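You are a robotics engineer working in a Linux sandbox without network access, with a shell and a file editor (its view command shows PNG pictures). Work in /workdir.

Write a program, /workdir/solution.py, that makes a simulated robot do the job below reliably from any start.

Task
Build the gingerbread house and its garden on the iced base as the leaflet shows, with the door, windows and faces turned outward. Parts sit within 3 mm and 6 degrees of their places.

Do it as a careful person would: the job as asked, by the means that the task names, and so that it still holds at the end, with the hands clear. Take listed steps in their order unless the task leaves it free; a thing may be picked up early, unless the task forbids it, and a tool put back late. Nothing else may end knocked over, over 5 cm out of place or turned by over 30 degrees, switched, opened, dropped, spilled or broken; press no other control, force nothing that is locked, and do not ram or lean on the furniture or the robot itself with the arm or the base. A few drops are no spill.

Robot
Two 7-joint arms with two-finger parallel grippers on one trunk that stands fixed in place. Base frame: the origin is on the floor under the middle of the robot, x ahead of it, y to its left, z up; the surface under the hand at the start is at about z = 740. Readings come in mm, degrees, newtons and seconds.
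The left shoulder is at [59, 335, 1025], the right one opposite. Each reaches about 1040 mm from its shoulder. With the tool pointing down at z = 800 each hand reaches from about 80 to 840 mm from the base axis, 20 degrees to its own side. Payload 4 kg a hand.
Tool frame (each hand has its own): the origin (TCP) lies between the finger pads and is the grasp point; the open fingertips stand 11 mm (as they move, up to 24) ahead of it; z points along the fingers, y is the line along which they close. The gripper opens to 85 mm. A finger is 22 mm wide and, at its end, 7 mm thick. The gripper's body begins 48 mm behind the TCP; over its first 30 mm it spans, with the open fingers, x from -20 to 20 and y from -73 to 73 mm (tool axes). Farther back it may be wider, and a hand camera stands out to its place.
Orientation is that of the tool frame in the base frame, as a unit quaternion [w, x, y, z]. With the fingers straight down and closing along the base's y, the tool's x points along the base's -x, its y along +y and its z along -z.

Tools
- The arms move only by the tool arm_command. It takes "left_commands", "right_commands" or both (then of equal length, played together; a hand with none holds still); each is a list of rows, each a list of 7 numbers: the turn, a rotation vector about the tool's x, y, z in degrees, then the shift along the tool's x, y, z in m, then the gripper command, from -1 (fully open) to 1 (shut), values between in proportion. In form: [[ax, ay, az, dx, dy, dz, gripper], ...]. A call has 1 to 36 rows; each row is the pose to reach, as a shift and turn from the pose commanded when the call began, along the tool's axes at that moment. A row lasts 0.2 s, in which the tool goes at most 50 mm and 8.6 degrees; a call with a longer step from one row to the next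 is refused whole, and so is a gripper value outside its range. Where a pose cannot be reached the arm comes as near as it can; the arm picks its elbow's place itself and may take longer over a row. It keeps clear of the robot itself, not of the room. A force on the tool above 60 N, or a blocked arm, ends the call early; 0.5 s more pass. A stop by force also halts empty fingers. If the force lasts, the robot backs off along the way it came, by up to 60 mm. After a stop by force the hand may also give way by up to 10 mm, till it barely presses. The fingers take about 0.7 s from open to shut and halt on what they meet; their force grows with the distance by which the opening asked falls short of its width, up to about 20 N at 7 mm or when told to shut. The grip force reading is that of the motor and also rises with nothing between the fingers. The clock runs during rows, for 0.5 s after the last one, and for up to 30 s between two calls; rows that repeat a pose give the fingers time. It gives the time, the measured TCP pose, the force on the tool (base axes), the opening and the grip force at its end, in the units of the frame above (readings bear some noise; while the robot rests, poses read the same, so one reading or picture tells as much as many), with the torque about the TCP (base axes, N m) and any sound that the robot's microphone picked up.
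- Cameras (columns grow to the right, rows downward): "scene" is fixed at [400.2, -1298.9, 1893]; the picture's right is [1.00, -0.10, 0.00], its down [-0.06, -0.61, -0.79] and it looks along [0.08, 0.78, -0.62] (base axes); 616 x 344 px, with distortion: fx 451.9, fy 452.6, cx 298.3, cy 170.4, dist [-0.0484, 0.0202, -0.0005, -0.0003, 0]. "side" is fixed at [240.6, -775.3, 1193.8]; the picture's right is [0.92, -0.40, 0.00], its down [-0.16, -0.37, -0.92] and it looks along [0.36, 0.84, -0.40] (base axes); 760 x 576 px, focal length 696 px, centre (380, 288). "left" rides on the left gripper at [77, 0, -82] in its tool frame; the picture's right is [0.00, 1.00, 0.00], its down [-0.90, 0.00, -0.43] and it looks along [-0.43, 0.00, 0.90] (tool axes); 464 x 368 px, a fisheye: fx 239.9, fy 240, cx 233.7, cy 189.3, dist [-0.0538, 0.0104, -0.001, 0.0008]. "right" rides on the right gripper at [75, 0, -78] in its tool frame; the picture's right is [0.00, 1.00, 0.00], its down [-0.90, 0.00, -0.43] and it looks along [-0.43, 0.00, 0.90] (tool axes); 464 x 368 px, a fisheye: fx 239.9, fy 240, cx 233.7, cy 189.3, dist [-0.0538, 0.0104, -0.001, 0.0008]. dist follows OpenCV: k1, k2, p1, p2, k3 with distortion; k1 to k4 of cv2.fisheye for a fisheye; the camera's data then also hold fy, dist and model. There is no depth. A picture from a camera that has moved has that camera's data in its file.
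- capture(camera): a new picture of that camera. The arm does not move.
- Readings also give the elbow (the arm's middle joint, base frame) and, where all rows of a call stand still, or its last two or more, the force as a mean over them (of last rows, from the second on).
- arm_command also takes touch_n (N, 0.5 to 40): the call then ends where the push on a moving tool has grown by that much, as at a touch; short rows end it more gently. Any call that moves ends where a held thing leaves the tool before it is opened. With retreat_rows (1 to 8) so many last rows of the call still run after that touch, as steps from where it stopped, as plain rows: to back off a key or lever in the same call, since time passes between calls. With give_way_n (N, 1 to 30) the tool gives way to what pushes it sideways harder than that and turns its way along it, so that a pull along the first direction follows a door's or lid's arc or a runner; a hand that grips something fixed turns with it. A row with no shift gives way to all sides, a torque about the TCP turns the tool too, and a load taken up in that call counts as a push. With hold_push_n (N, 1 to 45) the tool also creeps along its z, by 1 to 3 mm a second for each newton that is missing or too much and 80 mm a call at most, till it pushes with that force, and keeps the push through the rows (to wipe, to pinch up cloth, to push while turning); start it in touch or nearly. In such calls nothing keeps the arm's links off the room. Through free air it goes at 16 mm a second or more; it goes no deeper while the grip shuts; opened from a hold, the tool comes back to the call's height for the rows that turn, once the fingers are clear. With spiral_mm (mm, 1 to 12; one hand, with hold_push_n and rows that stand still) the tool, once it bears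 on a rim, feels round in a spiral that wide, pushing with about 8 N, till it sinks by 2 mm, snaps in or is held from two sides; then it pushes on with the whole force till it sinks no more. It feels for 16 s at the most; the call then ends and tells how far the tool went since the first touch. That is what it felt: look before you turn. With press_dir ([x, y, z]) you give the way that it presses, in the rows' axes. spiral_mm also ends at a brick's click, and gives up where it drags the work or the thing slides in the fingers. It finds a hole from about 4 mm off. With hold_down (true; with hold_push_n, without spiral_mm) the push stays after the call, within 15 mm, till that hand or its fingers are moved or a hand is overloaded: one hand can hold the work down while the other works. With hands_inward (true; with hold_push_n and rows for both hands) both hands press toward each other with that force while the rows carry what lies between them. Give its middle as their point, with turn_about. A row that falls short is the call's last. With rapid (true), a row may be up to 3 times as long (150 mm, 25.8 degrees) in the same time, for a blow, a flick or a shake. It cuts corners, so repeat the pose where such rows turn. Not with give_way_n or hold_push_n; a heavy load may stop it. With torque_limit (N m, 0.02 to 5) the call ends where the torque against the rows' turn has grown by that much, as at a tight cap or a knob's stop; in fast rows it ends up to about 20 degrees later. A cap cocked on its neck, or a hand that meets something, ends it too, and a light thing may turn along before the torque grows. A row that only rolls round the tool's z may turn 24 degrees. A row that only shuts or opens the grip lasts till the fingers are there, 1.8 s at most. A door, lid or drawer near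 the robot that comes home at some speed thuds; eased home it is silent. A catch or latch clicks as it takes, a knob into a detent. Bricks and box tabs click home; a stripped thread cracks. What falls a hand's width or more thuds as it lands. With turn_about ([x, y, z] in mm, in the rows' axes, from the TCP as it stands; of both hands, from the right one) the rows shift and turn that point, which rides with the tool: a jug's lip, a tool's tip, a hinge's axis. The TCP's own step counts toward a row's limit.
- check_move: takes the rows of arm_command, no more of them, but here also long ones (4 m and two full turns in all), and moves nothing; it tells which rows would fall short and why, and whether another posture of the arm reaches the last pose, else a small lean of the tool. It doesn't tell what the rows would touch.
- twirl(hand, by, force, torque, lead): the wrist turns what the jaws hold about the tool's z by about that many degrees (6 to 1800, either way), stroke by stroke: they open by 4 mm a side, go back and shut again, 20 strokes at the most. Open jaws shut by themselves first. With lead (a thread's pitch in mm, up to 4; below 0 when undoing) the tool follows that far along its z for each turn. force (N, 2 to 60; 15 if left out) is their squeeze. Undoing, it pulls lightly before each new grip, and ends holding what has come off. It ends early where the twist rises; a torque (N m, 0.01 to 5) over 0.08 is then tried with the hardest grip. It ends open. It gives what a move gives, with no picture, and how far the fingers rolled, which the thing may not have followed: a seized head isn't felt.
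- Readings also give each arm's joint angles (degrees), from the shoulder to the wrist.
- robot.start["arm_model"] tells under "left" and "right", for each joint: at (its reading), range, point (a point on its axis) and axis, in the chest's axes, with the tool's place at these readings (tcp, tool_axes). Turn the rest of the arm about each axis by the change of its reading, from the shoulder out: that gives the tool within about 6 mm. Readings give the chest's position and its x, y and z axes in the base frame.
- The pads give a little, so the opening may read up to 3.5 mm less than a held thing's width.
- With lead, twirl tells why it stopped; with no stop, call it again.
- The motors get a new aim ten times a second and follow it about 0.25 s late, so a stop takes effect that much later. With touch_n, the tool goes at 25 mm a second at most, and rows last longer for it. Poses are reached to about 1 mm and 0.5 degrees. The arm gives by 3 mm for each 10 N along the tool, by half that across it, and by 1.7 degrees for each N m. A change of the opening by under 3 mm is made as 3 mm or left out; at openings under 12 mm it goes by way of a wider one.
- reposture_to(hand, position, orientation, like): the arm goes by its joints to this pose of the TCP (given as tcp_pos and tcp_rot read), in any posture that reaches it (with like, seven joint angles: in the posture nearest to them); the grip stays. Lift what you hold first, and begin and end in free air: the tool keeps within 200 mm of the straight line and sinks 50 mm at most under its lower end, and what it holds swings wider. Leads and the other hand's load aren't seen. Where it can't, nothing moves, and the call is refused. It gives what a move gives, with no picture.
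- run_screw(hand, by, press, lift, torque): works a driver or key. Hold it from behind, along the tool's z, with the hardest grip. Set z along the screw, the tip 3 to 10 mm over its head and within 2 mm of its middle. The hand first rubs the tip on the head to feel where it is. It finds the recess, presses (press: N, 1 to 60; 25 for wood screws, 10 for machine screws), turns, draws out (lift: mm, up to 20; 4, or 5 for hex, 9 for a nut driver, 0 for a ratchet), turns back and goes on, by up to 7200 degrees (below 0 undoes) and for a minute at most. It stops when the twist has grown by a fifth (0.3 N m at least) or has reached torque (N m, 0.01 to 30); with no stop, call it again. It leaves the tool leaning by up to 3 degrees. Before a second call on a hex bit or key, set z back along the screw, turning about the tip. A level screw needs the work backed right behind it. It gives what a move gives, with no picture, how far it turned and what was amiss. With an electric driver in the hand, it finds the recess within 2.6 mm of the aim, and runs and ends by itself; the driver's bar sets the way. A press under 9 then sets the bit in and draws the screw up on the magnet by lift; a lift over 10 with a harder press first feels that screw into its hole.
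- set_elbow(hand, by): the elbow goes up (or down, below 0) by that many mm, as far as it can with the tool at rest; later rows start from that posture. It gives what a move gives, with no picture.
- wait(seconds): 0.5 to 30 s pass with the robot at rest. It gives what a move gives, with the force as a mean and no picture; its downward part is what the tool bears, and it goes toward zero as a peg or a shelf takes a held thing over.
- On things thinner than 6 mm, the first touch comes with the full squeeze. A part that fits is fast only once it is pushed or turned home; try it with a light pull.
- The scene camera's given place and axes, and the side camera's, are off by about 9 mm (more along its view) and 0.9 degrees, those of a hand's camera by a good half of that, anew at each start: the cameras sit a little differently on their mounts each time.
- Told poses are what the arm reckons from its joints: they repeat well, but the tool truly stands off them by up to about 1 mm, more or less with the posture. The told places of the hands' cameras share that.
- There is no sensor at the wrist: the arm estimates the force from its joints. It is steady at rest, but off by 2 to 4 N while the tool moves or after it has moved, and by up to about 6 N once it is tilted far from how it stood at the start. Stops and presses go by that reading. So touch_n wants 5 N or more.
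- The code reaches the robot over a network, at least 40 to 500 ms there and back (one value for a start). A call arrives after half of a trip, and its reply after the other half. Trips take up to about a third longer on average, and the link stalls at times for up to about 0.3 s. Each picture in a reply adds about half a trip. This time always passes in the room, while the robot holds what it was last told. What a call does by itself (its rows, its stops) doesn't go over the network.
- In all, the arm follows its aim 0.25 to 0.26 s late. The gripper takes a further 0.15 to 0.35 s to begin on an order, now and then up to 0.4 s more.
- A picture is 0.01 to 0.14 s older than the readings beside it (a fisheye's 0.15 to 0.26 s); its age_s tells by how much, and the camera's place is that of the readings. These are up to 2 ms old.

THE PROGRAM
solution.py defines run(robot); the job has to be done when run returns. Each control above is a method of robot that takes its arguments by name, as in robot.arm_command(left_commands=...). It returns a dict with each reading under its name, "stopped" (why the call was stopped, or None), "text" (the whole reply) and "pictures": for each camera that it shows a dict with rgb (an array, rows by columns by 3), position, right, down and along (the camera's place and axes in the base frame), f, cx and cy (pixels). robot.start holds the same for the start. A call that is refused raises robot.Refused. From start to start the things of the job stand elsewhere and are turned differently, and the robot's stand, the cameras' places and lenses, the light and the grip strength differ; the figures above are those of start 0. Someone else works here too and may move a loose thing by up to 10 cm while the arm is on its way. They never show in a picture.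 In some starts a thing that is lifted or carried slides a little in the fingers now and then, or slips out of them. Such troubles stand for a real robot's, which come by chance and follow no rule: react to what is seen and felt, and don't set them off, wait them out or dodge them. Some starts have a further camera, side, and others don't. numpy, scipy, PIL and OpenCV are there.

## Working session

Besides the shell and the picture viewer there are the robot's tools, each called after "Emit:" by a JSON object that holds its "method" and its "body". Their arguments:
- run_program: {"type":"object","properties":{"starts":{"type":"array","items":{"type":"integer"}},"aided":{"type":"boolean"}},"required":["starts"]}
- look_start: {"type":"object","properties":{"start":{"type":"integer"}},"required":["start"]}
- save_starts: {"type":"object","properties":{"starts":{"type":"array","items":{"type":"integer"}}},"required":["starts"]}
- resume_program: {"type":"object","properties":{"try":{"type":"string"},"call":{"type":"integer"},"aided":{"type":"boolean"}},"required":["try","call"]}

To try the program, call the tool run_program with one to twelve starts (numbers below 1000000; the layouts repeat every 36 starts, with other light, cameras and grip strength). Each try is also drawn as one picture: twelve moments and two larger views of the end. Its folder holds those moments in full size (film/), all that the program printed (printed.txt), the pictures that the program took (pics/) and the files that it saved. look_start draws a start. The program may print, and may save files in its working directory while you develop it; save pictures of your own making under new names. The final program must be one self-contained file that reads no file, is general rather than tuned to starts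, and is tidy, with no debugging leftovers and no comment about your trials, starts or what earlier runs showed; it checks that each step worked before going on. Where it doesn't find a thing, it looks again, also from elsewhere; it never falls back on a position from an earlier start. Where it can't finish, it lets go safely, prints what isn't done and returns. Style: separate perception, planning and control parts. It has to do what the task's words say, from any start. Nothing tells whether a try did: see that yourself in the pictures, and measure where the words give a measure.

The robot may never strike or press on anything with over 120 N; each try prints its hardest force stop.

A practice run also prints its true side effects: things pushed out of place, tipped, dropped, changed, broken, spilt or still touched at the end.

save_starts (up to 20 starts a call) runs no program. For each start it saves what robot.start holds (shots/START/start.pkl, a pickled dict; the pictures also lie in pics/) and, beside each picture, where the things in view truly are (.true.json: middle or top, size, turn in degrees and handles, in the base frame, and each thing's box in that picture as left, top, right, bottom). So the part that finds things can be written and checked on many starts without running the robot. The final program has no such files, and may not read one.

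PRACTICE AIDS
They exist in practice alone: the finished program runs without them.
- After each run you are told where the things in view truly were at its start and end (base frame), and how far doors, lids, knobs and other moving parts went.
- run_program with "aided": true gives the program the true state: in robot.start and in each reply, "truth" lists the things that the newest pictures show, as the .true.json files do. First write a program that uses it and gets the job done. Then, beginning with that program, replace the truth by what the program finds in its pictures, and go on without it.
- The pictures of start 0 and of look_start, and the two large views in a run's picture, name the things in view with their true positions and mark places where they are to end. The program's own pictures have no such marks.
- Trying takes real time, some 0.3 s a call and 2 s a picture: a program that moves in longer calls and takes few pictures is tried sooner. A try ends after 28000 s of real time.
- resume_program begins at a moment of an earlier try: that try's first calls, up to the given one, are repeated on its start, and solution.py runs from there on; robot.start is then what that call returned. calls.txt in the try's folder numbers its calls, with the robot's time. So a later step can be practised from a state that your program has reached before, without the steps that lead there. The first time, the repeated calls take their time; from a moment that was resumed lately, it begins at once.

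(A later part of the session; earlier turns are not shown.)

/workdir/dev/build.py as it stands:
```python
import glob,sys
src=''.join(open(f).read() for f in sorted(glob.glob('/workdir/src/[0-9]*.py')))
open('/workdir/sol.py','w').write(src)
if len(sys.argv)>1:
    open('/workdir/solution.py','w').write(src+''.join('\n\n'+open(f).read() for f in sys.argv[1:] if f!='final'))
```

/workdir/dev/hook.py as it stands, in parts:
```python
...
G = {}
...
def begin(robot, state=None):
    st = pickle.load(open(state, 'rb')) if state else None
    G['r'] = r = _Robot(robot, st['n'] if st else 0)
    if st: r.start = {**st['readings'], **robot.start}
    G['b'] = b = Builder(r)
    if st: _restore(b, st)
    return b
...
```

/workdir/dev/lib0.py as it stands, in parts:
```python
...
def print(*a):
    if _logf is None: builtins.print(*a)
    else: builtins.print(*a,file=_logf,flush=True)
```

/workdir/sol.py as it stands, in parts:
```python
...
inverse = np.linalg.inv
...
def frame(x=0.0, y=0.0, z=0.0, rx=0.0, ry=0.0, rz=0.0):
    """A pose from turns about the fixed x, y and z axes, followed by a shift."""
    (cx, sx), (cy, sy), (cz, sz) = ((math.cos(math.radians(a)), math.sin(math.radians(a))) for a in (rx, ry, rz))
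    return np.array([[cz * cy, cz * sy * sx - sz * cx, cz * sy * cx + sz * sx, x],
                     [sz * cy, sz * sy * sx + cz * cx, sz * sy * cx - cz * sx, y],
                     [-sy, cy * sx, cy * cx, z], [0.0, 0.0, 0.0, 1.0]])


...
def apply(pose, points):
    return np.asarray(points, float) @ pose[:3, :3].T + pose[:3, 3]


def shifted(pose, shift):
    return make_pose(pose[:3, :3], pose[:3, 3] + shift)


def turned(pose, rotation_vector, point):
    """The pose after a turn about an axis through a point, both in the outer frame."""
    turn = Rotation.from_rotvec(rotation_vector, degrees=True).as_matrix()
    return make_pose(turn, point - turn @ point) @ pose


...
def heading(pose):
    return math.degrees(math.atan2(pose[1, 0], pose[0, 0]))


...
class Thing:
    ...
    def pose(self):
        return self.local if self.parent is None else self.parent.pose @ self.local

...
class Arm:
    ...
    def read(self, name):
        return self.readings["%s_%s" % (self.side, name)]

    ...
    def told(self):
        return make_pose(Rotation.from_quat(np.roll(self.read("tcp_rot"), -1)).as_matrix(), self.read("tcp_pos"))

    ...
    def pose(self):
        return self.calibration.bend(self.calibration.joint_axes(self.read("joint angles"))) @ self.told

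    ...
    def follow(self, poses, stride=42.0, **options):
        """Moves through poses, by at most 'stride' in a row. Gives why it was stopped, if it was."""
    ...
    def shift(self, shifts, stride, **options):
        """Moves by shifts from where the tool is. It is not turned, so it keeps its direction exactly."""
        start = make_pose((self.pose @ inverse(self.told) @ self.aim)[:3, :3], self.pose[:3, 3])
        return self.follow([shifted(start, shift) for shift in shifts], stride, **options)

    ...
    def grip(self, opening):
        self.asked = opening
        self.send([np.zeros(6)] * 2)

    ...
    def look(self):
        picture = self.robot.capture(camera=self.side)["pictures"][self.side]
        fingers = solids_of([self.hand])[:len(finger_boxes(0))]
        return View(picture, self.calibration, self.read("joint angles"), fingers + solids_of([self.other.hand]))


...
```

Emit:
{"method": "resume_program", "body": {"try": "018_start50", "call": 146}}

```text
start 50: the program ran to its end; ended at 352 s after 25 calls; force stops 0; side effects: gb roof1 broken; picture: runs/027_start50/film.png
truly, at the start (base frame, mm): iced gingerbread base middle [448.0, 12.0, 748.0], turned 98.0 degrees; gingerbread wall middle [662.0, 334.0, 783.0], turned -91.0 degrees; gingerbread wall middle [710.0, 334.0, 783.0], turned -91.0 degrees; gingerbread door gable middle [758.0, 333.0, 813.0], turned -91.0 degrees; gingerbread window gable middle [805.0, 332.0, 813.0], turned -91.0 degrees; gingerbread fence middle [660.0, -315.0, 770.0], turned -83.0 degrees; gingerbread fence middle [672.0, -418.0, 770.0], turned -83.0 degrees; gingerbread man middle [722.0, -289.0, 787.0], turned -83.0 degrees; snowman cookie middle [731.0, -364.0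, 781.0], turned -83.0 degrees; forked tree cookie middle [789.0, -299.0, 790.0], turned -83.0 degrees; pointed tree cookie middle [801.0, -403.0, 794.0], turned -83.0 degrees; gingerbread roof middle [467.0, 296.0, 753.0], turned 167.0 degrees; candy cane middle [721.0, -445.0, 784.0], turned -83.0 degrees; gingerbread roof middle [492.0, -266.0, 753.0], turned -22.0 degrees; candy cane middle [761.0, -440.0, 784.0], turned -83.0 degrees; peppermint stick middle [625.0, 54.0, 745.0], turned 138.0 degrees
truly, at the end (base frame, mm): iced gingerbread base middle [448.0, 12.0, 748.0], turned 98.0 degrees; gingerbread wall middle [425.0, -73.0, 793.0], turned 8.0 degrees; gingerbread wall middle [411.0, 26.0, 793.0], turned -172.0 degrees; gingerbread door gable middle [467.0, -16.0, 811.0], turned 99.0 degrees; gingerbread window gable middle [369.0, -31.0, 811.0], turned -82.0 degrees; gingerbread fence middle [660.0, -315.0, 770.0], turned -83.0 degrees; gingerbread fence middle [672.0, -418.0, 770.0], turned -83.0 degrees; gingerbread man middle [722.0, -289.0, 787.0], turned -83.0 degrees; snowman cookie middle [731.0, -364.0, 781.0], turned -83.0 degrees; forked tree cookie middle [789.0, -299.0, 790.0], turned -83.0 degrees; pointed tree cookie middle [801.0, -403.0, 794.0], turned -83.0 degrees; gingerbread roof middle [467.0, 296.0, 753.0], turned 167.0 degrees; candy cane middle [721.0, -445.0, 784.0], turned -83.0 degrees; gingerbread roof middle [-7906.0, 15797.0, -59987.0], turned -22.0 degrees; candy cane middle [761.0, -440.0, 784.0], turned -83.0 degrees; peppermint stick middle [625.0, 54.0, 745.0], turned 138.0 degrees
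wait 20.5 5.3 False
wait 20.5 5.3 False
wait 20.5 5.3 False
wait 20.5 5.6 False
vertical 15 20.5 5.7 None 344.8 False [ 492.62 -266.92  892.74]
level 3 16.4 0.1 stopped in row 5 (right hand): the held thing left the tool; the commanded pose is now the measured one 351.8 True [ 493.22 -265.42  892.74]
```

```bash
cd /workdir && grep -n "PICK\|PUT\|grip " runs/018_start50/log.txt | cut -c1-120 | sed -n 1,22p; grep -h "true held\|PICK" runs/01[5-7]*/log.txt | cut -c1-105 | sed 's/gingerbread //; s/  */ /g' | head -120
```

```text
45:PICK door gable left call 26 cost 0.9 lean 0 hold [ -0.     0.   115.38   0.    -0.     0.  ] cpu 23
52:  grip 31 left 6.4 6.8 4.3
54:PUT door gable call 32
124:  grip 56 left 15 14.9 0.1
135:PICK window gable left call 59 cost 2.4 lean 6 hold [  0.    -0.   115.38   0.    -0.   180.  ] cpu 27
143:  grip 65 left 23 22.9 0.1
144:  grip 66 left 6.4 6.8 3.3
146:PUT window gable call 67
237:  grip 97 left 15 14.9 0.1
248:PICK rear wall left call 100 cost 0.0 lean 0 hold [-0.    0.   74.38  0.   -0.    0.  ] cpu 33
256:  grip 107 left 6.4 6.8 2.8
258:PUT right wall call 108
282:  grip 117 left 15 14.9 0.1
293:PICK front wall left call 120 cost 0.0 lean 0 hold [  0.    -0.    74.38   0.    -0.   180.  ] cpu 36
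301:  grip 126 left 6.4 7.1 3.1
303:PUT left wall call 127
327:  grip 136 left 15 14.9 0.2
338:PICK second roof right call 139 cost 0.7 lean 0 hold [  0.    -0.    32.21   0.    -0.   180.  ] cpu 40
345:  grip 145 right 17.8 20.5 5.5
347:PUT left roof call 146
PICK door gable left call 28 cost 0.8 lean 0 hold [ -0. 0. 115.38 0. -0. 0. ] cpu 16
 true held door gable off [-1.53 -0.26 -1.52] yaw 99.0 98.8 tilt 1 0.4
 true held door gable off [-0.74 0.79 -0.56] yaw 98.0 98.2 tilt 0 0.2
PICK window gable left call 43 cost 2.3 lean 6 hold [ 0. -0. 115.38 0. -0. 180. ] cpu 17
 true held door gable off [ -0.53 -100.38 18.48] yaw 98.0 -81.4 tilt 0 0.2
 true held door gable off [ -0.23 -99.47 -1.23] yaw 98.0 -81.8 tilt 0 0.1
PICK rear wall left call 57 cost 0.0 lean 0 hold [-0. 0. 74.38 0. -0. 0. ] cpu 18
 true held wall off [-1.3 -0.94 -1.04] yaw -172.0 -171.7 tilt 0 0.3
 true held wall off [-0.63 0.34 -1.4 ] yaw -172.0 -171.3 tilt 0 0.1
PICK front wall left call 72 cost 0.0 lean 0 hold [ 0. -0. 74.38 0. -0. 180. ] cpu 19
 true held wall off [ 1.79 -0.89 -1.54] yaw 9.0 9.0 tilt 0 0.1
 true held wall off [ 0. -0.53 -1.28] yaw 8.0 8.7 tilt 1 0.3
PICK second roof right call 86 cost 0.2 lean 0 hold [ 0. -0. 32.18 0. -0. 180. ] cpu 20
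 true held roof off [ 0.99 0.58 -2.04] yaw -81.0 -80.9 tilt 40 39.9
 true held roof off [-0.1 0.58 -1.6 ] yaw -82.0 -81.6 tilt 40 40.2
PICK first roof left call 101 cost 0.6 lean 0 hold [ -1.47 -2.55 34.12 7.33 -12.69 59.69] cpu 22
 true held roof off [-2.89 -1.14 -2.02] yaw 98.0 98.1 tilt 40 40.0
 true held roof off [-1.32 1.24 -0.46] yaw 98.0 98.8 tilt 40 40.4
PICK man right call 116 cost 0.1 lean 0 hold [ 0. -0. 69.38 0. -0. 180. ] cpu 
 true held man off [-0.17 -1.16 -1.41] yaw 98.0 98.2 tilt 1 0.2
 true held man off [-0.95 -0.7 -1.25] yaw 98.0 98.3 tilt 1 0.2
PICK snowman right call 132 cost 0.2 lean 0 hold [ 0. -0. 59.38 0. -0. 180. ] cpu 24
 true held snowman cookie off [-0.2 0.02 -1.1 ] yaw 98.0 98.3 tilt 0 0.3
 true held snowman cookie off [ 0.18 0.1 -0.86] yaw 98.0 98.3 tilt 2 0.2
PICK forked tree right call 148 cost 1.6 lean 3 hold [ 0. -0. 70.38 0. -0. 180. ] cpu 25
 true held forked tree cookie off [-0.76 -1. -1.35] yaw 98.0 98.5 tilt 0 0.2
 true held forked tree cookie off [-0.74 -0.91 -1.91] yaw 99.0 98.5 tilt 1 0.1
PICK peppermint stick left call 164 cost 1.6 lean 0 hold [ 0. -0. 20.8 0. -0. 180. ] cpu 27
 true held peppermint stick off [-0.65 -0.79 -0.24] yaw 98.0 8.2 tilt 1 0.1
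 true held peppermint stick off [-1.17 -1.24 0.4 ] yaw 99.0 8.5 tilt 1 0.3
PICK first fence right call 179 cost 0.0 lean 0 hold [ 0. -0. 36.38 0. -0. 180. ] cpu 30
 true held fence off [-1.19 -0.51 -0.64] yaw 98.0 98.5 tilt 0 0.2
 true held fence off [-2.37 -0.99 2.25] yaw 99.0 98.7 tilt 1 0.2
PICK second fence right call 195 cost 1.0 lean 0 hold [-26.57 -0. 36.11 -18.82 -0. 179.01] cpu 32
 true held fence off [-0.04 -0.24 -1.31] yaw 99.0 98.7 tilt 1 0.1
PICK door gable left call 26 cost 0.8 lean 0 hold [ -0. 0. 115.38 0. -0. 0. ] cpu 20
 true held door gable off [-1.62 -1.45 -1.18] yaw 99.0 98.4 tilt 0 0.1
 true held door gable off [ 0.15 -0.29 -0.68] yaw 99.0 98.6 tilt 1 0.2
PICK window gable left call 42 cost 2.4 lean 6 hold [ 0. -0. 115.38 0. -0. 180. ] cpu 22
 true held window gable off [ 0.35 -1.42 -1.41] yaw -82.0 -81.9 tilt 1 0.2
 true held window gable off [ 0.51 0.49 -0.79] yaw -82.0 -81.9 tilt 1 0.2
PICK rear wall left call 57 cost 0.0 lean 0 hold [-0. 0. 74.38 0. -0. 0. ] cpu 23
 true held wall off [ 0.51 -0.8 -0.58] yaw -171.0 -171.6 tilt 1 0.2
 true held wall off [-0.22 -0.3 -0.89] yaw -172.0 -171.6 tilt 0 0.3
PICK front wall left call 72 cost 0.0 lean 0 hold [ 0. -0. 74.38 0. -0. 180. ] cpu 24
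 true held wall off [ 3.68 -0.97 -0.61] yaw 9.0 8.8 tilt 0 0.1
 true held wall off [ 2.17 -0.23 -3.38] yaw 9.0 8.7 tilt 0 0.3
PICK first roof left call 86 cost 1.0 lean 0 hold [ -1.48 -2.56 34.16 7.33 -12.69 59.69] cpu 25
 true held roof off [-0.99 -2.55 -1.94] yaw 99.0 98.6 tilt 40 39.9
 true held roof off [-0.65 0.47 -1.81] yaw 98.0 98.3 tilt 40 40.2
PICK second roof right call 100 cost 1.2 lean 0 hold [ 0. 2.95 34.16 -10.99 -10.99 -89.51] cpu 27
 true held roof off [-1.09 0.55 -0.81] yaw -81.0 -81.7 tilt 42 39.9
 true held window gable off [-28.54 -14.31 98.85] yaw -82.0 -81.8 tilt 3 40.3
PICK man right call 116 cost 0.5 lean 0 hold [ 2.57 -0. 69.11 18.82 0. 179.01] cpu 
 true held man off [ 0.2 -0.78 0.04] yaw 99.0 98.7 tilt 1 0.2
PICK door gable left call 26 cost 0.0 lean 0 hold [ 0. -0. 115.38 0. -0. 180. ] cpu 20
PICK door gable left call 31 cost 0.0 lean 0 hold [ 0. -0. 115.38 0. -0. 180. ] cpu 21
PICK door gable left call 35 cost 0.0 lean 0 hold [ 0. -0. 115.38 0. -0. 180. ] cpu 22
PICK door gable left call 39 cost 0.0 lean 0 hold [ 0. -0. 115.38 0. -0. 180. ] cpu 23
PICK door gable left call 43 cost 0.0 lean 0 hold [ 0. -0. 115.38 0. -0. 180. ] cpu 24
PICK door gable left call 47 cost 0.0 lean 0 hold [ 0. -0. 115.38 0. -0. 180. ] cpu 25
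PICK door gable left call 26 cost 0.5 lean 0 hold [ 0. -0. 115.38 0. -0. 180. ] cpu 19
 true held door gable off [ 0.39 0.27 -0.92] yaw 6.0 5.9 tilt 0 0.3
 true held door gable off [-0.28 -1.17 0.01] yaw 6.0 5.4 tilt 0 0.0
PICK window gable left call 41 cost 2.0 lean 6 hold [ -0. 0. 115.38 0. -0. 0. ] cpu 20
 true held window gable off [ 1.81 -0.95 -0.63] yaw -174.0 -174.1 tilt 0 0.3
 true held window gable off [-0.13 -1.29 -0.86] yaw -174.0 -174.2 tilt 1 0.1
PICK front wall left call 56 cost 0.0 lean 0 hold [ 0. -0. 74.38 0. -0. 180. ] cpu 21
 true held wall off [-0.46 -0.76 -0.41] yaw -84.0 -84.4 tilt 0 0.2
 true held wall off [-0.49 1.72 -0.51] yaw -84.0 -84.5 tilt 0 0.2
PICK rear wall left call 70 cost 0.0 lean 0 hold [-0. 0. 74.38 0. -0. 0. ] cpu 22
 true held wall off [-0.41 -1.52 -0.19] yaw 96.0 95.4 tilt 1 0.2
 true held wall off [-0.6 0.22 -0.58] yaw 96.0 95.4 tilt 0 0.2
PICK second roof right call 86 cost 1.1 lean 0 hold [ -2.95 0. 34.16 -21.94 0. 178.66] cpu 24
 true held roof off [ 1.96 0.45 -1.83] yaw -174.0 -174.3 tilt 39 39.8
 true held roof off [ 0.93 0.17 -1.9 ] yaw -174.0 -174.2 tilt 40 39.8
PICK first roof left call 102 cost 1.3 lean 0 hold [ -5.55 0. 34.57 -42.02 0. 175.03] cpu 25
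 true held roof off [ 2.36 0.23 -0.26] yaw 6.0 5.7 tilt 39 40.1
 true held roof off [ 0.36 -0.81 -1.68] yaw 6.0 5.9 tilt 40 39.9
PICK man right call 117 cost 0.6 lean 0 hold [ 2.57 -0. 69.11 18.82 0. 179.01] cpu 
 true held door gable off [-69.8 -58.07 8.57] yaw 6.0 5.7 tilt 0 0.1
 true held iced base off [-32.26 -72.62 44.94] yaw 6.0 5.6 tilt 0 0.1
PICK snowman right call 132 cost 0.3 lean 0 hold [ 0. -0. 59.38 0. -0. 180. ] cpu 27
 true held snowman cookie off [-1.95 -0.44 0.13] yaw 6.0 5.4 tilt 1 0.2
 true held snowman cookie off [-1.55 -1.55 -0.22] yaw 6.0 5.7 tilt 1 0.1
PICK forked tree right call 146 cost 2.3 lean 6 hold [ 0. -0. 70.38 0. -0. 180. ] cpu 28
 true held forked tree cookie off [-1.63 -1.04 -1.13] yaw 6.0 5.8 tilt 1 0.1
 true held forked tree cookie off [-0.96 -1.22 -1.24] yaw 6.0 5.7 tilt 0 0.2
PICK peppermint stick left call 161 cost 2.8 lean 0 hold [12.07 0. 22.75 0. 12. 0. ] cpu 30
PICK peppermint stick left call 169 cost 2.8 lean 0 hold [12.07 0. 22.75 0. 12. 0. ] cpu 30
PICK door gable left call 29 cost 0.2 lean 0 hold [ -0. 0. 115.38 0. -0. 0. ] cpu 20
 true held door gable off [ 0.17 -3.46 0.05] yaw -178.0 -178.5 tilt 1 0.1
 true held door gable off [ 0.57 -0.9 0.11] yaw -179.0 -178.9 tilt 0 0.3
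PICK window gable left call 44 cost 1.3 lean 3 hold [ 0. -0. 115.38 0. -0. 180. ] cpu 21
 true held window gable off [ 3.19 -2.57 -0.38] yaw 2.0 1.4 tilt 0 0.2
 true held window gable off [ 1.22 -1.49 -1.45] yaw 2.0 1.1 tilt 1 0.1
PICK front wall left call 59 cost 0.0 lean 0 hold [ 0. -0. 74.38 0. -0. 180. ] cpu 22
 true held wall off [-1.79 -1.62 0. ] yaw -88.0 -88.6 tilt 0 0.1
 true held wall off [-1.71 0.58 -0.09] yaw -88.0 -88.5 tilt 0 0.2
PICK rear wall left call 73 cost 0.0 lean 0 hold [-0. 0. 74.38 0. -0. 0. ] cpu 23
 true held wall off [-4.73 -1.52 0.35] yaw 92.0 91.5 tilt 1 0.2
 true held wall off [-4.52 -0.34 -4.3 ] yaw 91.0 91.1 tilt 0 0.2
PICK first roof left call 89 cost 0.8 lean 0 hold [ 0. 0. 32.21 -0. -0. -120. ] cpu 2
 true held roof off [-4.23 0.9 -0.47] yaw -178.0 -178.5 tilt 40 40.2
 true held roof off [-1.71 1.14 -1.1 ] yaw -179.0 -178.7 tilt 40 39.8
PICK second roof right call 103 cost 2.0 lean 0 hold [ -0. -7.85 33.62 31.3 -31.3 85.99] cpu 26
 true held roof off [-1.55 0.32 0.29] yaw 2.0 1.6 tilt 42 40.1
 true held roof off [-2.68 -0.7 -1.91] yaw 2.0 1.7 tilt 39 39.8
PICK man right call 118 cost 0.4 lean 0 hold [ 2.57 0. 69.11 0. 12. 0. ] cpu 27
 true held man off [-0.9 -1.18 -0.51] yaw -178.0 -178.6 tilt 1 0.2
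 true held man off [-1.66 -1.42 -0.24] yaw -178.0 -178.6 tilt 1 0.3
PICK snowman right call 133 cost 0.0 lean 0 hold [-0. 0. 59.38 0. -0. 0. ] cpu 29
 true held snowman cookie off [-1.31 -1.56 -0.43] yaw -178.0 -178.6 tilt 1 0.5
 true held snowman cookie off [-0.54 -0.98 1.24] yaw -178.0 -178.6 tilt 0 0.3
PICK forked tree right call 147 cost 0.8 lean 0 hold [-0. 0. 70.38 0. -0. 0. ] cpu 30
 true held forked tree cookie off [-0.57 -1.51 -0.01] yaw -178.0 -178.4 tilt 1 0.1
 true held forked tree cookie off [ 0.18 -0.95 0.33] yaw -179.0 -178.8 tilt 0 0.1
```

```bash
cd /workdir && grep -A14 "PICK second roof" runs/015_start14/log.txt | sed 's/ j \[.*\] tw/ tw/' | cut -c1-170 | head -14; grep -A14 "PICK .* wall" runs/018_start5[08]/log.txt | grep "PICK\|true held" | cut -c1-140
cat > dev/m_res.py <<'E'
def main(robot):
    b = begin(robot, '/workdir/runs/018_start50/s139.pkl')
    arm = b.arms['right']
    for a in b.arms.values(): a.aim = a.told
    arm.asked = 17.5
    print(arm.pose[:3, 3], arm.opening, arm.read('finger_force'))
    high = shifted(arm.pose, (0, 0, 100))
    arm.follow([high], 10)
    other = shifted(high, (-60, -150, 0)) @ frame(rz=30)
    for k in range(60):
        s = arm.follow([other] if k % 2 == 0 else [high], 42)
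        if s: break
    print(k, arm.opening, arm.read('finger_force'), s, G['r'].t, 'crash' in arm.readings['text'], arm.pose[:3, 3])
E
python dev/build.py dev/hook.py dev/m_res.py && python -c "import solution"
```

```text
PICK second roof right call 86 cost 0.2 lean 0 hold [  0.    -0.    32.18   0.    -0.   180.  ] cpu 20
  move 87 left [ 340.  430. 1040.] err [ 0.37 -0.38  0.81 -0.37 -0.18 -0.1 ] F [0.0, -0.8, 2.9] w 15.0 tw -68 t 165.6 
  move 88 right [ 493.18 -266.42  826.66] err [-0.79 -0.06  0.12 -0.2  -0.1  -0.01] F [0.5, 0.4, -2.5] w 36.7 tw 53 t 169.5 
  look v089 right t 169.5
    fit second roof [-0.37  0.09 -1.12 -0.   -0.01  0.03] 268/287
  move 90 right [ 492.86 -266.19  806.06] err [-0.02 -0.11 -0.07 -0.2  -0.11  0.02] F [-1.0, 0.8, -0.3] w 36.7 tw 54 t 171.1 
  move 91 right [ 492.86 -266.19  771.06] err [-0.18 -0.03  0.14 -0.09 -0.13  0.02] F [0.3, 1.1, -0.3] w 36.7 tw 57 t 172.7 
  grip 92 right 17.5 20.4 12.3
  move 93 right [ 492.83 -266.25  786.42] err [-0.24 -0.51 -0.21  0.   -0.   -0.  ] F [-1.1, -1.2, -2.6] w 20.4 tw 56 t 176.3 
PUT left roof call 93
  move 94 right [430.69 -96.92 884.74] err [-0.13  0.42 -0.   -0.03  0.09 -0.38] F [-1.1, -0.6, -4.9] w 20.4 tw 61 t 179.6 
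  look v095 right t 179.6
      true held gingerbread roof off [ 0.99  0.58 -2.04] yaw -81.0 -80.9 tilt 40 39.9
    fit second roof [ 0.2   0.32 -0.31  0.18  0.68  0.13] 167/203
runs/018_start50/log.txt:PICK rear wall left call 100 cost 0.0 lean 0 hold [-0.    0.   74.38  0.   -0.    0.  ] cpu 33
runs/018_start50/log.txt:PICK front wall left call 120 cost 0.0 lean 0 hold [  0.    -0.    74.38   0.    -0.   180.  ] cpu 36
```

Emit:
{"method": "resume_program", "body": {"try": "015_start14", "call": 93}}

```text
start 14: the program ran to its end; ended at 195 s after 10 calls; force stops 0; side effects: gb gable broken; gb roof1 is still touched; picture: runs/028_start14/film.png
truly, at the start (base frame, mm): iced gingerbread base middle [448.0, 12.0, 748.0], turned 98.0 degrees; gingerbread wall middle [662.0, 334.0, 783.0], turned -91.0 degrees; gingerbread wall middle [710.0, 334.0, 783.0], turned -91.0 degrees; gingerbread door gable middle [758.0, 333.0, 813.0], turned -91.0 degrees; gingerbread window gable middle [805.0, 332.0, 813.0], turned -91.0 degrees; gingerbread fence middle [660.0, -315.0, 770.0], turned -83.0 degrees; gingerbread fence middle [672.0, -418.0, 770.0], turned -83.0 degrees; gingerbread man middle [722.0, -289.0, 787.0], turned -83.0 degrees; snowman cookie middle [731.0, -364.0, 781.0], turned -83.0 degrees; forked tree cookie middle [789.0, -299.0, 790.0], turned -83.0 degrees; pointed tree cookie middle [801.0, -403.0, 794.0], turned -83.0 degrees; gingerbread roof middle [467.0, 296.0, 753.0], turned 167.0 degrees; candy cane middle [721.0, -445.0, 784.0], turned -83.0 degrees; gingerbread roof middle [492.0, -266.0, 753.0], turned -22.0 degrees; candy cane middle [761.0, -440.0, 784.0], turned -83.0 degrees; peppermint stick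 middle [625.0, 54.0, 745.0], turned 138.0 degrees
truly, at the end (base frame, mm): iced gingerbread base middle [448.0, 12.0, 748.0], turned 98.0 degrees; gingerbread wall middle [427.0, -72.0, 793.0], turned 8.0 degrees; gingerbread wall middle [411.0, 26.0, 793.0], turned -172.0 degrees; gingerbread door gable middle [469.0, -16.0, 811.0], turned 99.0 degrees; gingerbread window gable middle [-7899.0, 7797.0, -59945.0], turned -91.0 degrees; gingerbread fence middle [660.0, -315.0, 770.0], turned -83.0 degrees; gingerbread fence middle [672.0, -418.0, 770.0], turned -83.0 degrees; gingerbread man middle [722.0, -289.0, 787.0], turned -83.0 degrees; snowman cookie middle [731.0, -364.0, 781.0], turned -83.0 degrees; forked tree cookie middle [789.0, -299.0, 790.0], turned -83.0 degrees; pointed tree cookie middle [801.0, -403.0, 794.0], turned -83.0 degrees; gingerbread roof middle [467.0, 296.0, 753.0], turned 167.0 degrees; candy cane middle [721.0, -445.0, 784.0], turned -83.0 degrees; gingerbread roof middle [433.0, -417.0, 856.0], turned -52.0 degrees; candy cane middle [761.0, -440.0, 784.0], turned -83.0 degrees; peppermint stick middle [625.0, 54.0, 745.0], turned 138.0 degrees
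[ 493.45 -266.21  786.78] 20.4 12.4
8 17.3 2.2 stopped in row 5 (right hand): the held thing left the tool; the commanded pose is now the measured one 194.7 False [ 433.38 -416.98  887.04]
```

```bash
cd /workdir && grep "PICK .* wall\|true held.* wall\|measured.* wall" runs/018_start5[08]/log.txt | cut -c14-150 | sed 's/gingerbread //; s/  */ /g'
```

```text
t50/log.txt:PICK rear wall left call 100 cost 0.0 lean 0 hold [-0. 0. 74.38 0. -0. 0. ] cpu 33
t50/log.txt: true held wall off [ 0.42 -0.45 -1.1 ] yaw -172.0 -171.6 tilt 0 0.3
t50/log.txt: true held wall off [ 0.42 -0.45 -1.1 ] yaw -172.0 -171.6 tilt 0 0.3
t50/log.txt: measured True rear wall true-est [-0.08 0.95 0.9 ] wall yaw -172.0 -172.2 tilt 0 1.0
t50/log.txt: true held wall off [-0.36 0.61 -1.9 ] yaw -171.0 -171.7 tilt 2 0.1
t50/log.txt: true held wall off [-0.36 0.61 -1.9 ] yaw -171.0 -171.7 tilt 2 0.1
t50/log.txt: measured True rear wall true-est [-0.19 0.33 2.67] wall yaw -171.0 -171.6 tilt 2 0.6
t50/log.txt: measured True rear wall true-est [-0.21 0.42 2.45] wall yaw -172.0 -171.5 tilt 0 1.5
t50/log.txt:PICK front wall left call 120 cost 0.0 lean 0 hold [ 0. -0. 74.38 0. -0. 180. ] cpu 36
t50/log.txt: true held wall off [ 1.55 -0.6 0.12] yaw 9.0 8.7 tilt 0 0.5
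t50/log.txt: true held wall off [ 1.55 -0.6 0.12] yaw 9.0 8.7 tilt 0 0.5
t50/log.txt: measured True front wall true-est [-0.71 -0.42 0.74] wall yaw 9.0 8.5 tilt 0 1.0
t50/log.txt: true held wall off [-0.7 -0.05 -1.72] yaw 9.0 8.3 tilt 1 0.2
t50/log.txt: true held wall off [ 0.29 0.1 -1.72] yaw 9.0 8.3 tilt 1 0.2
t50/log.txt: measured True front wall true-est [ 0.37 -0.35 1.91] wall yaw 9.0 8.7 tilt 1 0.9
t50/log.txt: measured True front wall true-est [-0.39 -0.55 1.53] wall yaw 8.0 8.5 tilt 0 1.4
```

```bash
cd /workdir && cat > dev/m_res.py <<'E'
def main(robot):
    b = begin(robot, '/workdir/runs/018_start50/s139.pkl')
    arm = b.arms['left']
    for a in b.arms.values(): a.aim = a.told
    arm.asked = 6.4
    print(arm.pose[:3, 3], arm.opening, arm.read('finger_force'))
    high = shifted(arm.pose, (-60, 0, 130))
    arm.follow([shifted(arm.pose, (0, 0, 130)), high], 20)
    other = shifted(high, (-160, -20, 0)) @ frame(rz=30)
    for k in range(60):
        s = arm.follow([other] if k % 2 == 0 else [high], 42)
        if k % 6 == 0 or s:
            arm.look()
            print(k, [(apply(inverse(arm.pose), t['centre']), t['tilt']) for t in G['r'].truth if 'wall' in t['name'] and t['centre'][2] > 850])
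        if s: break
    print(k, arm.opening, arm.read('finger_force'), s, G['r'].t, 'crash' in arm.readings['text'], arm.pose[:3, 3])
E
python dev/build.py dev/hook.py dev/m_res.py && python -c "import solution"
```

```text
(no output)
```

Emit:
{"method": "resume_program", "body": {"try": "018_start50", "call": 108, "aided": true}}

```text
start 50: the program ran to its end; ended at 312 s after 71 calls; force stops 0; side effects: gb wall1 is still touched; picture: runs/029_start50/film.png
truly, at the start (base frame, mm): iced gingerbread base middle [448.0, 12.0, 748.0], turned 98.0 degrees; gingerbread wall middle [662.0, 334.0, 783.0], turned -91.0 degrees; gingerbread wall middle [710.0, 334.0, 783.0], turned -91.0 degrees; gingerbread door gable middle [758.0, 333.0, 813.0], turned -91.0 degrees; gingerbread window gable middle [805.0, 332.0, 813.0], turned -91.0 degrees; gingerbread fence middle [660.0, -315.0, 770.0], turned -83.0 degrees; gingerbread fence middle [672.0, -418.0, 770.0], turned -83.0 degrees; gingerbread man middle [722.0, -289.0, 787.0], turned -83.0 degrees; snowman cookie middle [731.0, -364.0, 781.0], turned -83.0 degrees; forked tree cookie middle [789.0, -299.0, 790.0], turned -83.0 degrees; pointed tree cookie middle [801.0, -403.0, 794.0], turned -83.0 degrees; gingerbread roof middle [467.0, 296.0, 753.0], turned 167.0 degrees; candy cane middle [721.0, -445.0, 784.0], turned -83.0 degrees; gingerbread roof middle [492.0, -266.0, 753.0], turned -22.0 degrees; candy cane middle [761.0, -440.0, 784.0], turned -83.0 degrees; peppermint stick middle [625.0, 54.0, 745.0], turned 138.0 degrees
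truly, at the end (base frame, mm): iced gingerbread base middle [448.0, 12.0, 748.0], turned 98.0 degrees; gingerbread wall middle [662.0, 334.0, 783.0], turned -91.0 degrees; gingerbread wall middle [650.0, 333.0, 929.0], turned -91.0 degrees; gingerbread door gable middle [468.0, -16.0, 811.0], turned 98.0 degrees; gingerbread window gable middle [369.0, -30.0, 811.0], turned -82.0 degrees; gingerbread fence middle [660.0, -315.0, 770.0], turned -83.0 degrees; gingerbread fence middle [672.0, -418.0, 770.0], turned -83.0 degrees; gingerbread man middle [722.0, -289.0, 787.0], turned -83.0 degrees; snowman cookie middle [731.0, -364.0, 781.0], turned -83.0 degrees; forked tree cookie middle [789.0, -299.0, 790.0], turned -83.0 degrees; pointed tree cookie middle [801.0, -403.0, 794.0], turned -83.0 degrees; gingerbread roof middle [467.0, 296.0, 753.0], turned 167.0 degrees; candy cane middle [721.0, -445.0, 784.0], turned -83.0 degrees; gingerbread roof middle [492.0, -266.0, 753.0], turned -22.0 degrees; candy cane middle [761.0, -440.0, 784.0], turned -83.0 degrees; peppermint stick middle [625.0, 54.0, 745.0], turned 138.0 degrees
[709.87 334.39 836.15] 6.8 3.1
0 [(array([ 0.22, -0.02, 36.64]), 0)]
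6 [(array([ 0.54,  0.1 , 36.93]), 1)]
12 [(array([ 0.19,  0.5 , 36.93]), 0)]
18 [(array([-1.27, -0.16, 36.71]), 0)]
24 [(array([-0.37,  0.21, 37.2 ]), 0)]
30 [(array([ 0.06,  0.27, 36.5 ]), 0)]
36 [(array([-0.26, -0.12, 36.78]), 0)]
42 [(array([-0.6 , -0.41, 37.28]), 1)]
48 [(array([-0.64,  0.94, 36.67]), 1)]
54 [(array([-1.17, -0.06, 37.26]), 1)]
59 6.8 2.7 None 312.1 False [649.77 334.65 966.08]
```

```bash
cd /workdir && cat > dev/m_res.py <<'E'
def main(robot):
    b = begin(robot, '/workdir/runs/018_start50/s139.pkl')
    arm = min(b.arms.values(), key=lambda a: a.told[2, 3])
    for a in b.arms.values(): a.aim = a.told
    arm.asked = 17.8
    print(arm.side, arm.pose[:3, 3], arm.opening, arm.read('finger_force'))
    high = shifted(arm.pose, (0, 0, 190))
    arm.follow([high], 20)
    other = shifted(high, (-30, 150 * arm.sign, 0)) @ frame(rz=30)
    for k in range(60):
        s = arm.follow([other] if k % 2 == 0 else [high], 42)
        if s: break
    print(k, arm.opening, arm.read('finger_force'), s, G['r'].t, 'crash' in arm.readings['text'], arm.pose[:3, 3])
E
python dev/build.py dev/hook.py dev/m_res.py && python -c "import solution"
```

```text
(no output)
```

Emit:
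{"method": "resume_program", "body": {"try": "017_start58", "call": 95}}

```text
start 58: the program ran to its end; ended at 282 s after 61 calls; force stops 0; side effects: gb roof0 is still touched; picture: runs/030_start58/film.png
truly, at the start (base frame, mm): iced gingerbread base middle [482.0, -42.0, 748.0], turned -179.0 degrees; gingerbread wall middle [620.0, 299.0, 783.0], turned -91.0 degrees; gingerbread wall middle [668.0, 299.0, 783.0], turned -91.0 degrees; gingerbread door gable middle [716.0, 298.0, 813.0], turned -91.0 degrees; gingerbread window gable middle [763.0, 297.0, 813.0], turned -91.0 degrees; gingerbread fence middle [633.0, -284.0, 770.0], turned -85.0 degrees; gingerbread fence middle [642.0, -387.0, 770.0], turned -85.0 degrees; gingerbread man middle [696.0, -260.0, 787.0], turned -85.0 degrees; snowman cookie middle [703.0, -335.0, 781.0], turned -85.0 degrees; forked tree cookie middle [763.0, -273.0, 790.0], turned -85.0 degrees; pointed tree cookie middle [772.0, -376.0, 794.0], turned -85.0 degrees; gingerbread roof middle [471.0, 322.0, 753.0], turned -42.0 degrees; candy cane middle [690.0, -416.0, 784.0], turned -85.0 degrees; gingerbread roof middle [490.0, -308.0, 753.0], turned 76.0 degrees; candy cane middle [730.0, -412.0, 784.0], turned -85.0 degrees; peppermint stick middle [514.0, 123.0, 745.0], turned -54.0 degrees
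truly, at the end (base frame, mm): iced gingerbread base middle [482.0, -42.0, 748.0], turned -179.0 degrees; gingerbread wall middle [463.0, -78.0, 793.0], turned -89.0 degrees; gingerbread wall middle [563.0, -72.0, 829.0], turned 91.0 degrees; gingerbread door gable middle [511.0, -26.0, 811.0], turned -179.0 degrees; gingerbread window gable middle [514.0, -126.0, 811.0], turned 1.0 degrees; gingerbread fence middle [633.0, -284.0, 770.0], turned -85.0 degrees; gingerbread fence middle [642.0, -387.0, 770.0], turned -85.0 degrees; gingerbread man middle [696.0, -260.0, 787.0], turned -85.0 degrees; snowman cookie middle [703.0, -335.0, 781.0], turned -85.0 degrees; forked tree cookie middle [763.0, -273.0, 790.0], turned -85.0 degrees; pointed tree cookie middle [772.0, -376.0, 794.0], turned -85.0 degrees; gingerbread roof middle [470.0, 321.0, 958.0], turned -42.0 degrees; candy cane middle [690.0, -416.0, 784.0], turned -85.0 degrees; gingerbread roof middle [490.0, -308.0, 753.0], turned 76.0 degrees; candy cane middle [730.0, -412.0, 784.0], turned -85.0 degrees; peppermint stick middle [514.0, 123.0, 745.0], turned -54.0 degrees
left [469.94 320.43 788.17] 19.9 8.1
59 19.9 7.0 None 281.6 False [470.13 320.77 978.35]
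```

Emit:
{"method": "resume_program", "body": {"try": "017_start57", "call": 94}}

```text
start 57: the program ran to its end; ended at 328 s after 61 calls; force stops 0; side effects: gb roof0 is still touched; picture: runs/031_start57/film.png
truly, at the start (base frame, mm): iced gingerbread base middle [499.0, -2.0, 748.0], turned 6.0 degrees; gingerbread wall middle [646.0, 343.0, 783.0], turned -92.0 degrees; gingerbread wall middle [694.0, 341.0, 783.0], turned -92.0 degrees; gingerbread door gable middle [742.0, 339.0, 813.0], turned -92.0 degrees; gingerbread window gable middle [790.0, 337.0, 813.0], turned -92.0 degrees; gingerbread fence middle [669.0, -232.0, 770.0], turned -87.0 degrees; gingerbread fence middle [674.0, -336.0, 770.0], turned -87.0 degrees; gingerbread man middle [733.0, -211.0, 787.0], turned -87.0 degrees; snowman cookie middle [737.0, -286.0, 781.0], turned -87.0 degrees; forked tree cookie middle [799.0, -226.0, 790.0], turned -87.0 degrees; pointed tree cookie middle [804.0, -330.0, 794.0], turned -87.0 degrees; gingerbread roof middle [481.0, 213.0, 753.0], turned 74.0 degrees; candy cane middle [720.0, -367.0, 784.0], turned -87.0 degrees; gingerbread roof middle [486.0, -284.0, 753.0], turned -103.0 degrees; candy cane middle [760.0, -365.0, 784.0], turned -87.0 degrees; peppermint stick middle [744.0, 95.0, 745.0], turned 180.0 degrees
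truly, at the end (base frame, mm): iced gingerbread base middle [499.0, -2.0, 748.0], turned 6.0 degrees; gingerbread wall middle [416.0, 24.0, 793.0], turned -84.0 degrees; gingerbread wall middle [516.0, 34.0, 793.0], turned 95.0 degrees; gingerbread door gable middle [471.0, -20.0, 811.0], turned 6.0 degrees; gingerbread window gable middle [461.0, 79.0, 811.0], turned -174.0 degrees; gingerbread fence middle [669.0, -232.0, 770.0], turned -87.0 degrees; gingerbread fence middle [674.0, -336.0, 770.0], turned -87.0 degrees; gingerbread man middle [733.0, -211.0, 787.0], turned -87.0 degrees; snowman cookie middle [737.0, -286.0, 781.0], turned -87.0 degrees; forked tree cookie middle [799.0, -226.0, 790.0], turned -87.0 degrees; pointed tree cookie middle [804.0, -330.0, 794.0], turned -87.0 degrees; gingerbread roof middle [481.0, 213.0, 957.0], turned 75.0 degrees; candy cane middle [720.0, -367.0, 784.0], turned -87.0 degrees; gingerbread roof middle [486.0, -284.0, 753.0], turned -103.0 degrees; candy cane middle [760.0, -365.0, 784.0], turned -87.0 degrees; peppermint stick middle [744.0, 95.0, 745.0], turned 180.0 degrees
right [481.27 210.02 789.52] 19.9 3.7
59 19.6 4.1 None 327.3 False [480.86 210.62 979.24]
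```

```bash
cd /workdir && cat > dev/m_res.py <<'E'
def main(robot):
    b = begin(robot, '/workdir/runs/018_start50/s139.pkl')
    arm = b.arms['right']
    for a in b.arms.values(): a.aim = a.told
    arm.asked = 35
    arm.follow([arm.pose @ frame(rz=60)], 5)
    arm.grip(17.8)
    print(arm.side, arm.pose[:3, 3], arm.opening, arm.read('finger_force'))
    high = shifted(arm.pose, (0, 0, 120))
    arm.follow([high], 20)
    other = shifted(high, (-60, 150 * arm.sign, 0)) @ frame(rz=30)
    for k in range(60):
        s = arm.follow([other] if k % 2 == 0 else [high], 42)
        if s: break
    print(k, arm.opening, arm.read('finger_force'), s, G['r'].t, 'crash' in arm.readings['text'], arm.pose[:3, 3])
E
python dev/build.py dev/hook.py dev/m_res.py && python -c "import solution"
```

```text
(no output)
```

Emit:
{"method": "resume_program", "body": {"try": "018_start50", "call": 144}}

```text
start 50: the program ran to its end; ended at 340 s after 38 calls; force stops 0; side effects: gb roof1 broken; picture: runs/032_start50/film.png
truly, at the start (base frame, mm): iced gingerbread base middle [448.0, 12.0, 748.0], turned 98.0 degrees; gingerbread wall middle [662.0, 334.0, 783.0], turned -91.0 degrees; gingerbread wall middle [710.0, 334.0, 783.0], turned -91.0 degrees; gingerbread door gable middle [758.0, 333.0, 813.0], turned -91.0 degrees; gingerbread window gable middle [805.0, 332.0, 813.0], turned -91.0 degrees; gingerbread fence middle [660.0, -315.0, 770.0], turned -83.0 degrees; gingerbread fence middle [672.0, -418.0, 770.0], turned -83.0 degrees; gingerbread man middle [722.0, -289.0, 787.0], turned -83.0 degrees; snowman cookie middle [731.0, -364.0, 781.0], turned -83.0 degrees; forked tree cookie middle [789.0, -299.0, 790.0], turned -83.0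 degrees; pointed tree cookie middle [801.0, -403.0, 794.0], turned -83.0 degrees; gingerbread roof middle [467.0, 296.0, 753.0], turned 167.0 degrees; candy cane middle [721.0, -445.0, 784.0], turned -83.0 degrees; gingerbread roof middle [492.0, -266.0, 753.0], turned -22.0 degrees; candy cane middle [761.0, -440.0, 784.0], turned -83.0 degrees; peppermint stick middle [625.0, 54.0, 745.0], turned 138.0 degrees
truly, at the end (base frame, mm): iced gingerbread base middle [448.0, 12.0, 748.0], turned 98.0 degrees; gingerbread wall middle [425.0, -73.0, 793.0], turned 8.0 degrees; gingerbread wall middle [411.0, 26.0, 793.0], turned -172.0 degrees; gingerbread door gable middle [467.0, -16.0, 811.0], turned 99.0 degrees; gingerbread window gable middle [369.0, -31.0, 811.0], turned -82.0 degrees; gingerbread fence middle [660.0, -315.0, 770.0], turned -83.0 degrees; gingerbread fence middle [672.0, -418.0, 770.0], turned -83.0 degrees; gingerbread man middle [722.0, -289.0, 787.0], turned -83.0 degrees; snowman cookie middle [731.0, -364.0, 781.0], turned -83.0 degrees; forked tree cookie middle [789.0, -299.0, 790.0], turned -83.0 degrees; pointed tree cookie middle [801.0, -403.0, 794.0], turned -83.0 degrees; gingerbread roof middle [467.0, 296.0, 753.0], turned 167.0 degrees; candy cane middle [721.0, -445.0, 784.0], turned -83.0 degrees; gingerbread roof middle [-7906.0, 15797.0, -59987.0], turned -31.0 degrees; candy cane middle [761.0, -440.0, 784.0], turned -83.0 degrees; peppermint stick middle [625.0, 54.0, 745.0], turned 138.0 degrees
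right [ 493.49 -266.91  772.48] 20.1 5.4
34 16.1 0.0 stopped in row 4 (right hand): the held thing left the tool; the commanded pose is now the measured one 339.8 True [ 444.73 -391.24  892.7 ]
```

```bash
cd /workdir && cat > dev/m_res.py <<'E'
def main(robot):
    b = begin(robot, '/workdir/runs/018_start50/s139.pkl')
    arm = min(b.arms.values(), key=lambda a: a.told[2, 3])
    for a in b.arms.values(): a.aim = a.told
    arm.asked = 17.8
    arm.shift([(0, 0, -14)], 4)
    arm.grip(35)
    print(heading(arm.pose))
    turn = (-42 - heading(arm.pose) + 90) % 180 - 90
    arm.follow([turned(arm.pose, (0, 0, turn), arm.pose[:3, 3])], 5)
    arm.shift([(0, 0, -2.2)], 2)
    arm.grip(17.8)
    print(arm.side, arm.pose[:3, 3], heading(arm.pose), arm.opening, arm.read('finger_force'))
    high = shifted(arm.pose, (0, 0, 200))
    arm.follow([high], 20)
    other = shifted(high, (-30, 150 * arm.sign, 0)) @ frame(rz=30)
    for k in range(60):
        s = arm.follow([other] if k % 2 == 0 else [high], 42)
        if s: break
    print(k, arm.opening, arm.read('finger_force'), s, G['r'].t, 'crash' in arm.readings['text'], arm.pose[:3, 3])
E
python dev/build.py dev/hook.py dev/m_res.py && python -c "import solution"
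```

```text
(no output)
```

Emit:
{"method": "resume_program", "body": {"try": "017_start58", "call": 95}}

```text
start 58: the program ran to its end; ended at 290 s after 66 calls; force stops 0; side effects: gb roof0 is still touched; picture: runs/033_start58/film.png
truly, at the start (base frame, mm): iced gingerbread base middle [482.0, -42.0, 748.0], turned -179.0 degrees; gingerbread wall middle [620.0, 299.0, 783.0], turned -91.0 degrees; gingerbread wall middle [668.0, 299.0, 783.0], turned -91.0 degrees; gingerbread door gable middle [716.0, 298.0, 813.0], turned -91.0 degrees; gingerbread window gable middle [763.0, 297.0, 813.0], turned -91.0 degrees; gingerbread fence middle [633.0, -284.0, 770.0], turned -85.0 degrees; gingerbread fence middle [642.0, -387.0, 770.0], turned -85.0 degrees; gingerbread man middle [696.0, -260.0, 787.0], turned -85.0 degrees; snowman cookie middle [703.0, -335.0, 781.0], turned -85.0 degrees; forked tree cookie middle [763.0, -273.0, 790.0], turned -85.0 degrees; pointed tree cookie middle [772.0, -376.0, 794.0], turned -85.0 degrees; gingerbread roof middle [471.0, 322.0, 753.0], turned -42.0 degrees; candy cane middle [690.0, -416.0, 784.0], turned -85.0 degrees; gingerbread roof middle [490.0, -308.0, 753.0], turned 76.0 degrees; candy cane middle [730.0, -412.0, 784.0], turned -85.0 degrees; peppermint stick middle [514.0, 123.0, 745.0], turned -54.0 degrees
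truly, at the end (base frame, mm): iced gingerbread base middle [482.0, -42.0, 748.0], turned -179.0 degrees; gingerbread wall middle [463.0, -78.0, 793.0], turned -89.0 degrees; gingerbread wall middle [563.0, -72.0, 829.0], turned 91.0 degrees; gingerbread door gable middle [511.0, -26.0, 811.0], turned -179.0 degrees; gingerbread window gable middle [514.0, -126.0, 811.0], turned 1.0 degrees; gingerbread fence middle [633.0, -284.0, 770.0], turned -85.0 degrees; gingerbread fence middle [642.0, -387.0, 770.0], turned -85.0 degrees; gingerbread man middle [696.0, -260.0, 787.0], turned -85.0 degrees; snowman cookie middle [703.0, -335.0, 781.0], turned -85.0 degrees; forked tree cookie middle [763.0, -273.0, 790.0], turned -85.0 degrees; pointed tree cookie middle [772.0, -376.0, 794.0], turned -85.0 degrees; gingerbread roof middle [472.0, 323.0, 953.0], turned -42.0 degrees; candy cane middle [690.0, -416.0, 784.0], turned -85.0 degrees; gingerbread roof middle [490.0, -308.0, 753.0], turned 76.0 degrees; candy cane middle [730.0, -412.0, 784.0], turned -85.0 degrees; peppermint stick middle [514.0, 123.0, 745.0], turned -54.0 degrees
18.01869790590795
left [471.75 320.71 772.62] -41.775925523654024 20.4 7.6
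59 19.9 7.1 None 289.9 False [472.51 320.67 973.01]
```

```bash
cd /workdir && cat dev/t12.py dev/rv.py dev/t11.py; sed -n 1,60p dev/vw.py
```

```text
from dev.rv import *
import sys
# own-view in-hand fits against truth
for run in sys.argv[1:]:
  d=glob.glob('runs/%s*'%run)[0]
  for f in sorted(glob.glob(d+'/v*.pkl')):
    b,v,tr=load(f); arm=b.arms[v.side]
    if arm.load is None or arm.load.model in (ROOF,STICK): continue
    t=arm.load; c=apply(t.pose,t.model.middle); T=min(tr,key=lambda t:norm(np.array(t['centre'])-c)); off=arm.pose[:3,:3].T@(np.array(T['centre'])-c)
    about=arm.pose@frame(z=12); out=[]
    fit=b.scene.fit([v],t,(4,.8,5,.4,.5,.4),(14,8,4,3,2,2),about=about)
    print(run,v.tag,t.name[:12].ljust(12),'true',off,'fit',fit.step,fit.hits,fit.count)
"""replay helpers: load views pickled by the hook"""
from dev.tp import *
import glob, os
class _R:
    def __init__(s,start): s.start=start
def builder(st):
    b=Builder(_R(st['readings']))
    for n,(l,p) in st['things'].items():
        if n in b.scene.things:
            b.scene[n].local=l; b.scene[n].parent=b.arms.get(p) or b.scene.things.get(p)
    for s,(v,c,aim,asked,load) in st['arms'].items():
        a=b.arms[s]; a.calibration.values=v; a.calibration.table_colour=c; a.aim=aim; a.asked=asked; a.load=b.scene.things.get(load)
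    b.filled=dict(st['filled'])
    return b
def load(path,state=None):
    pic,side,st,tr=pickle.load(open(path,'rb'))
    if state is not None:
        st=dict(st); 
        st['arms']={s:(state['arms'][s][0],state['arms'][s][1])+st['arms'][s][2:] for s in st['arms']}
    b=builder(st); a=b.arms[side]
    v=View(pic,a.calibration,a.read('joint angles'),solids_of([a.hand])[:9]+solids_of([a.other.hand])); v.tag=os.path.basename(path)[:4]; v.side=side
    return b,v,tr
def endviews(run):
    st=pickle.load(open(run+'/end.pkl','rb')); b=builder(st); vs=[]
    for p in sorted(glob.glob(run+'/v*.pkl')):
        pic,side,s,tr=pickle.load(open(p,'rb')); a=b.arms[side]; a.readings.update(s['readings'])
        v=View(pic,a.calibration,a.read('joint angles'),solids_of([a.hand])[:9]+solids_of([a.other.hand])); v.tag=os.path.basename(p)[:4]; v.side=side; vs.append(v)
    return b,vs
from dev.plan import *
import sys
ims=[]
for s in map(int,sys.argv[1:]):
    sc=fullscene(s); base=sc['base']; sc.things['peppermint stick']=st=sc.things.pop('stick'); st.name='peppermint stick'
    base.local=on_table(BASE,base.pose); t0=time.time(); out=[]
    sh=base_shift(sc,leaflet_steps()); t1=time.time()-t0
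    pk=parking_place(sc,sh); box=apply(shifted(base.pose,sh),[(x,y,0) for x,y in rectangle(0,0,300,220)])
    ims.append(planview(sc,str(s),[(box,(0,255,0)),(stick_axis(pk.poses[0],count=2),(255,255,0))]))
    m=min(margin(BASE,shifted(base.pose,sh*k),stick_axis(st.pose)) for k in (0,.5,1))
    if m<60:
        c,p=pair_up(plans_for(sc,st,[pk],np.eye(4)),np.eye(4))[0]; out.append('park%.1f'%c)
        if p: st.put(p.goal,None)
    elif st.pose[0,3]<0: st.put(pk.poses[0],None)
    base.local=shifted(base.pose,sh)
    for places in leaflet_steps():
        places=list(places)
        while places:
            parts=[t for t in sc if t.model is places[0].model and t.parent is not base]
            P=step_plans(sc,parts,places,base.pose)
            c,p=pair_up(P,base.pose)[0]
            if p is None:
                part=parts[0]; place=places[0]; goal=place.poses[0]
                out.append('[%s %s]'%(place.name,'PLACE' if P[part,place] else 'PICK'))
            else:
                part,place,goal=p.pick.part,p.place,p.goal; out.append('%s%.1f'%(p.pick.side[0],c))
            part.put(base.pose@goal,base); places.remove(place)
    print('%2d'%s,sh[:2].round(),'m%.0f'%m,' '.join(out),'%.0f %.0fs'%(t1,time.time()-t0),flush=True)
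sv('a%s'%sys.argv[1],cv2.resize(grid(ims,6),None,fx=.55,fy=.55,interpolation=cv2.INTER_AREA))
"""vw.py run tag[:thing,...] ... : draw the model features on logged views (as believed; name+ = refitted)"""
from dev.rv import *
import sys
run=glob.glob('runs/%s*'%sys.argv[1])[0]; ims=[]
for a in sys.argv[2:]:
    tag,_,names=a.partition(':')
    b,v,tr=load('%s/v%03d.pkl'%(run,int(tag)))
    im=up(v.rgb.astype(np.uint8),2)
    for n in [x for x in names.split(',') if x]:
        refit=n.endswith('+'); n=n.rstrip('+')
        if n=='held':
            arm=[a for a in b.arms.values() if a.load][0]; t=arm.load; f=b.scene.fit([v],t,IN_HAND,(10,6,3,2),about=arm.pose@frame(z=12))
        else:
            t=b.scene[n.replace('_',' ')]; f=b.scene.fit([v],t,FLAT if t.parent is None else IN_SLOT,(10,5,3,2))
        if refit: t.correct(f.change)
        print(tag,t.name,f.step,f.hits,f.count)
        draw(v,b.scene,b.scene.family(t),im=im)
    cv2.putText(im,tag,(5,25),0,0.8,(255,255,0),2); ims.append(im)
if os.path.exists('v/a.png'): os.remove('v/a.png')
sv('a',grid(ims,2))
```

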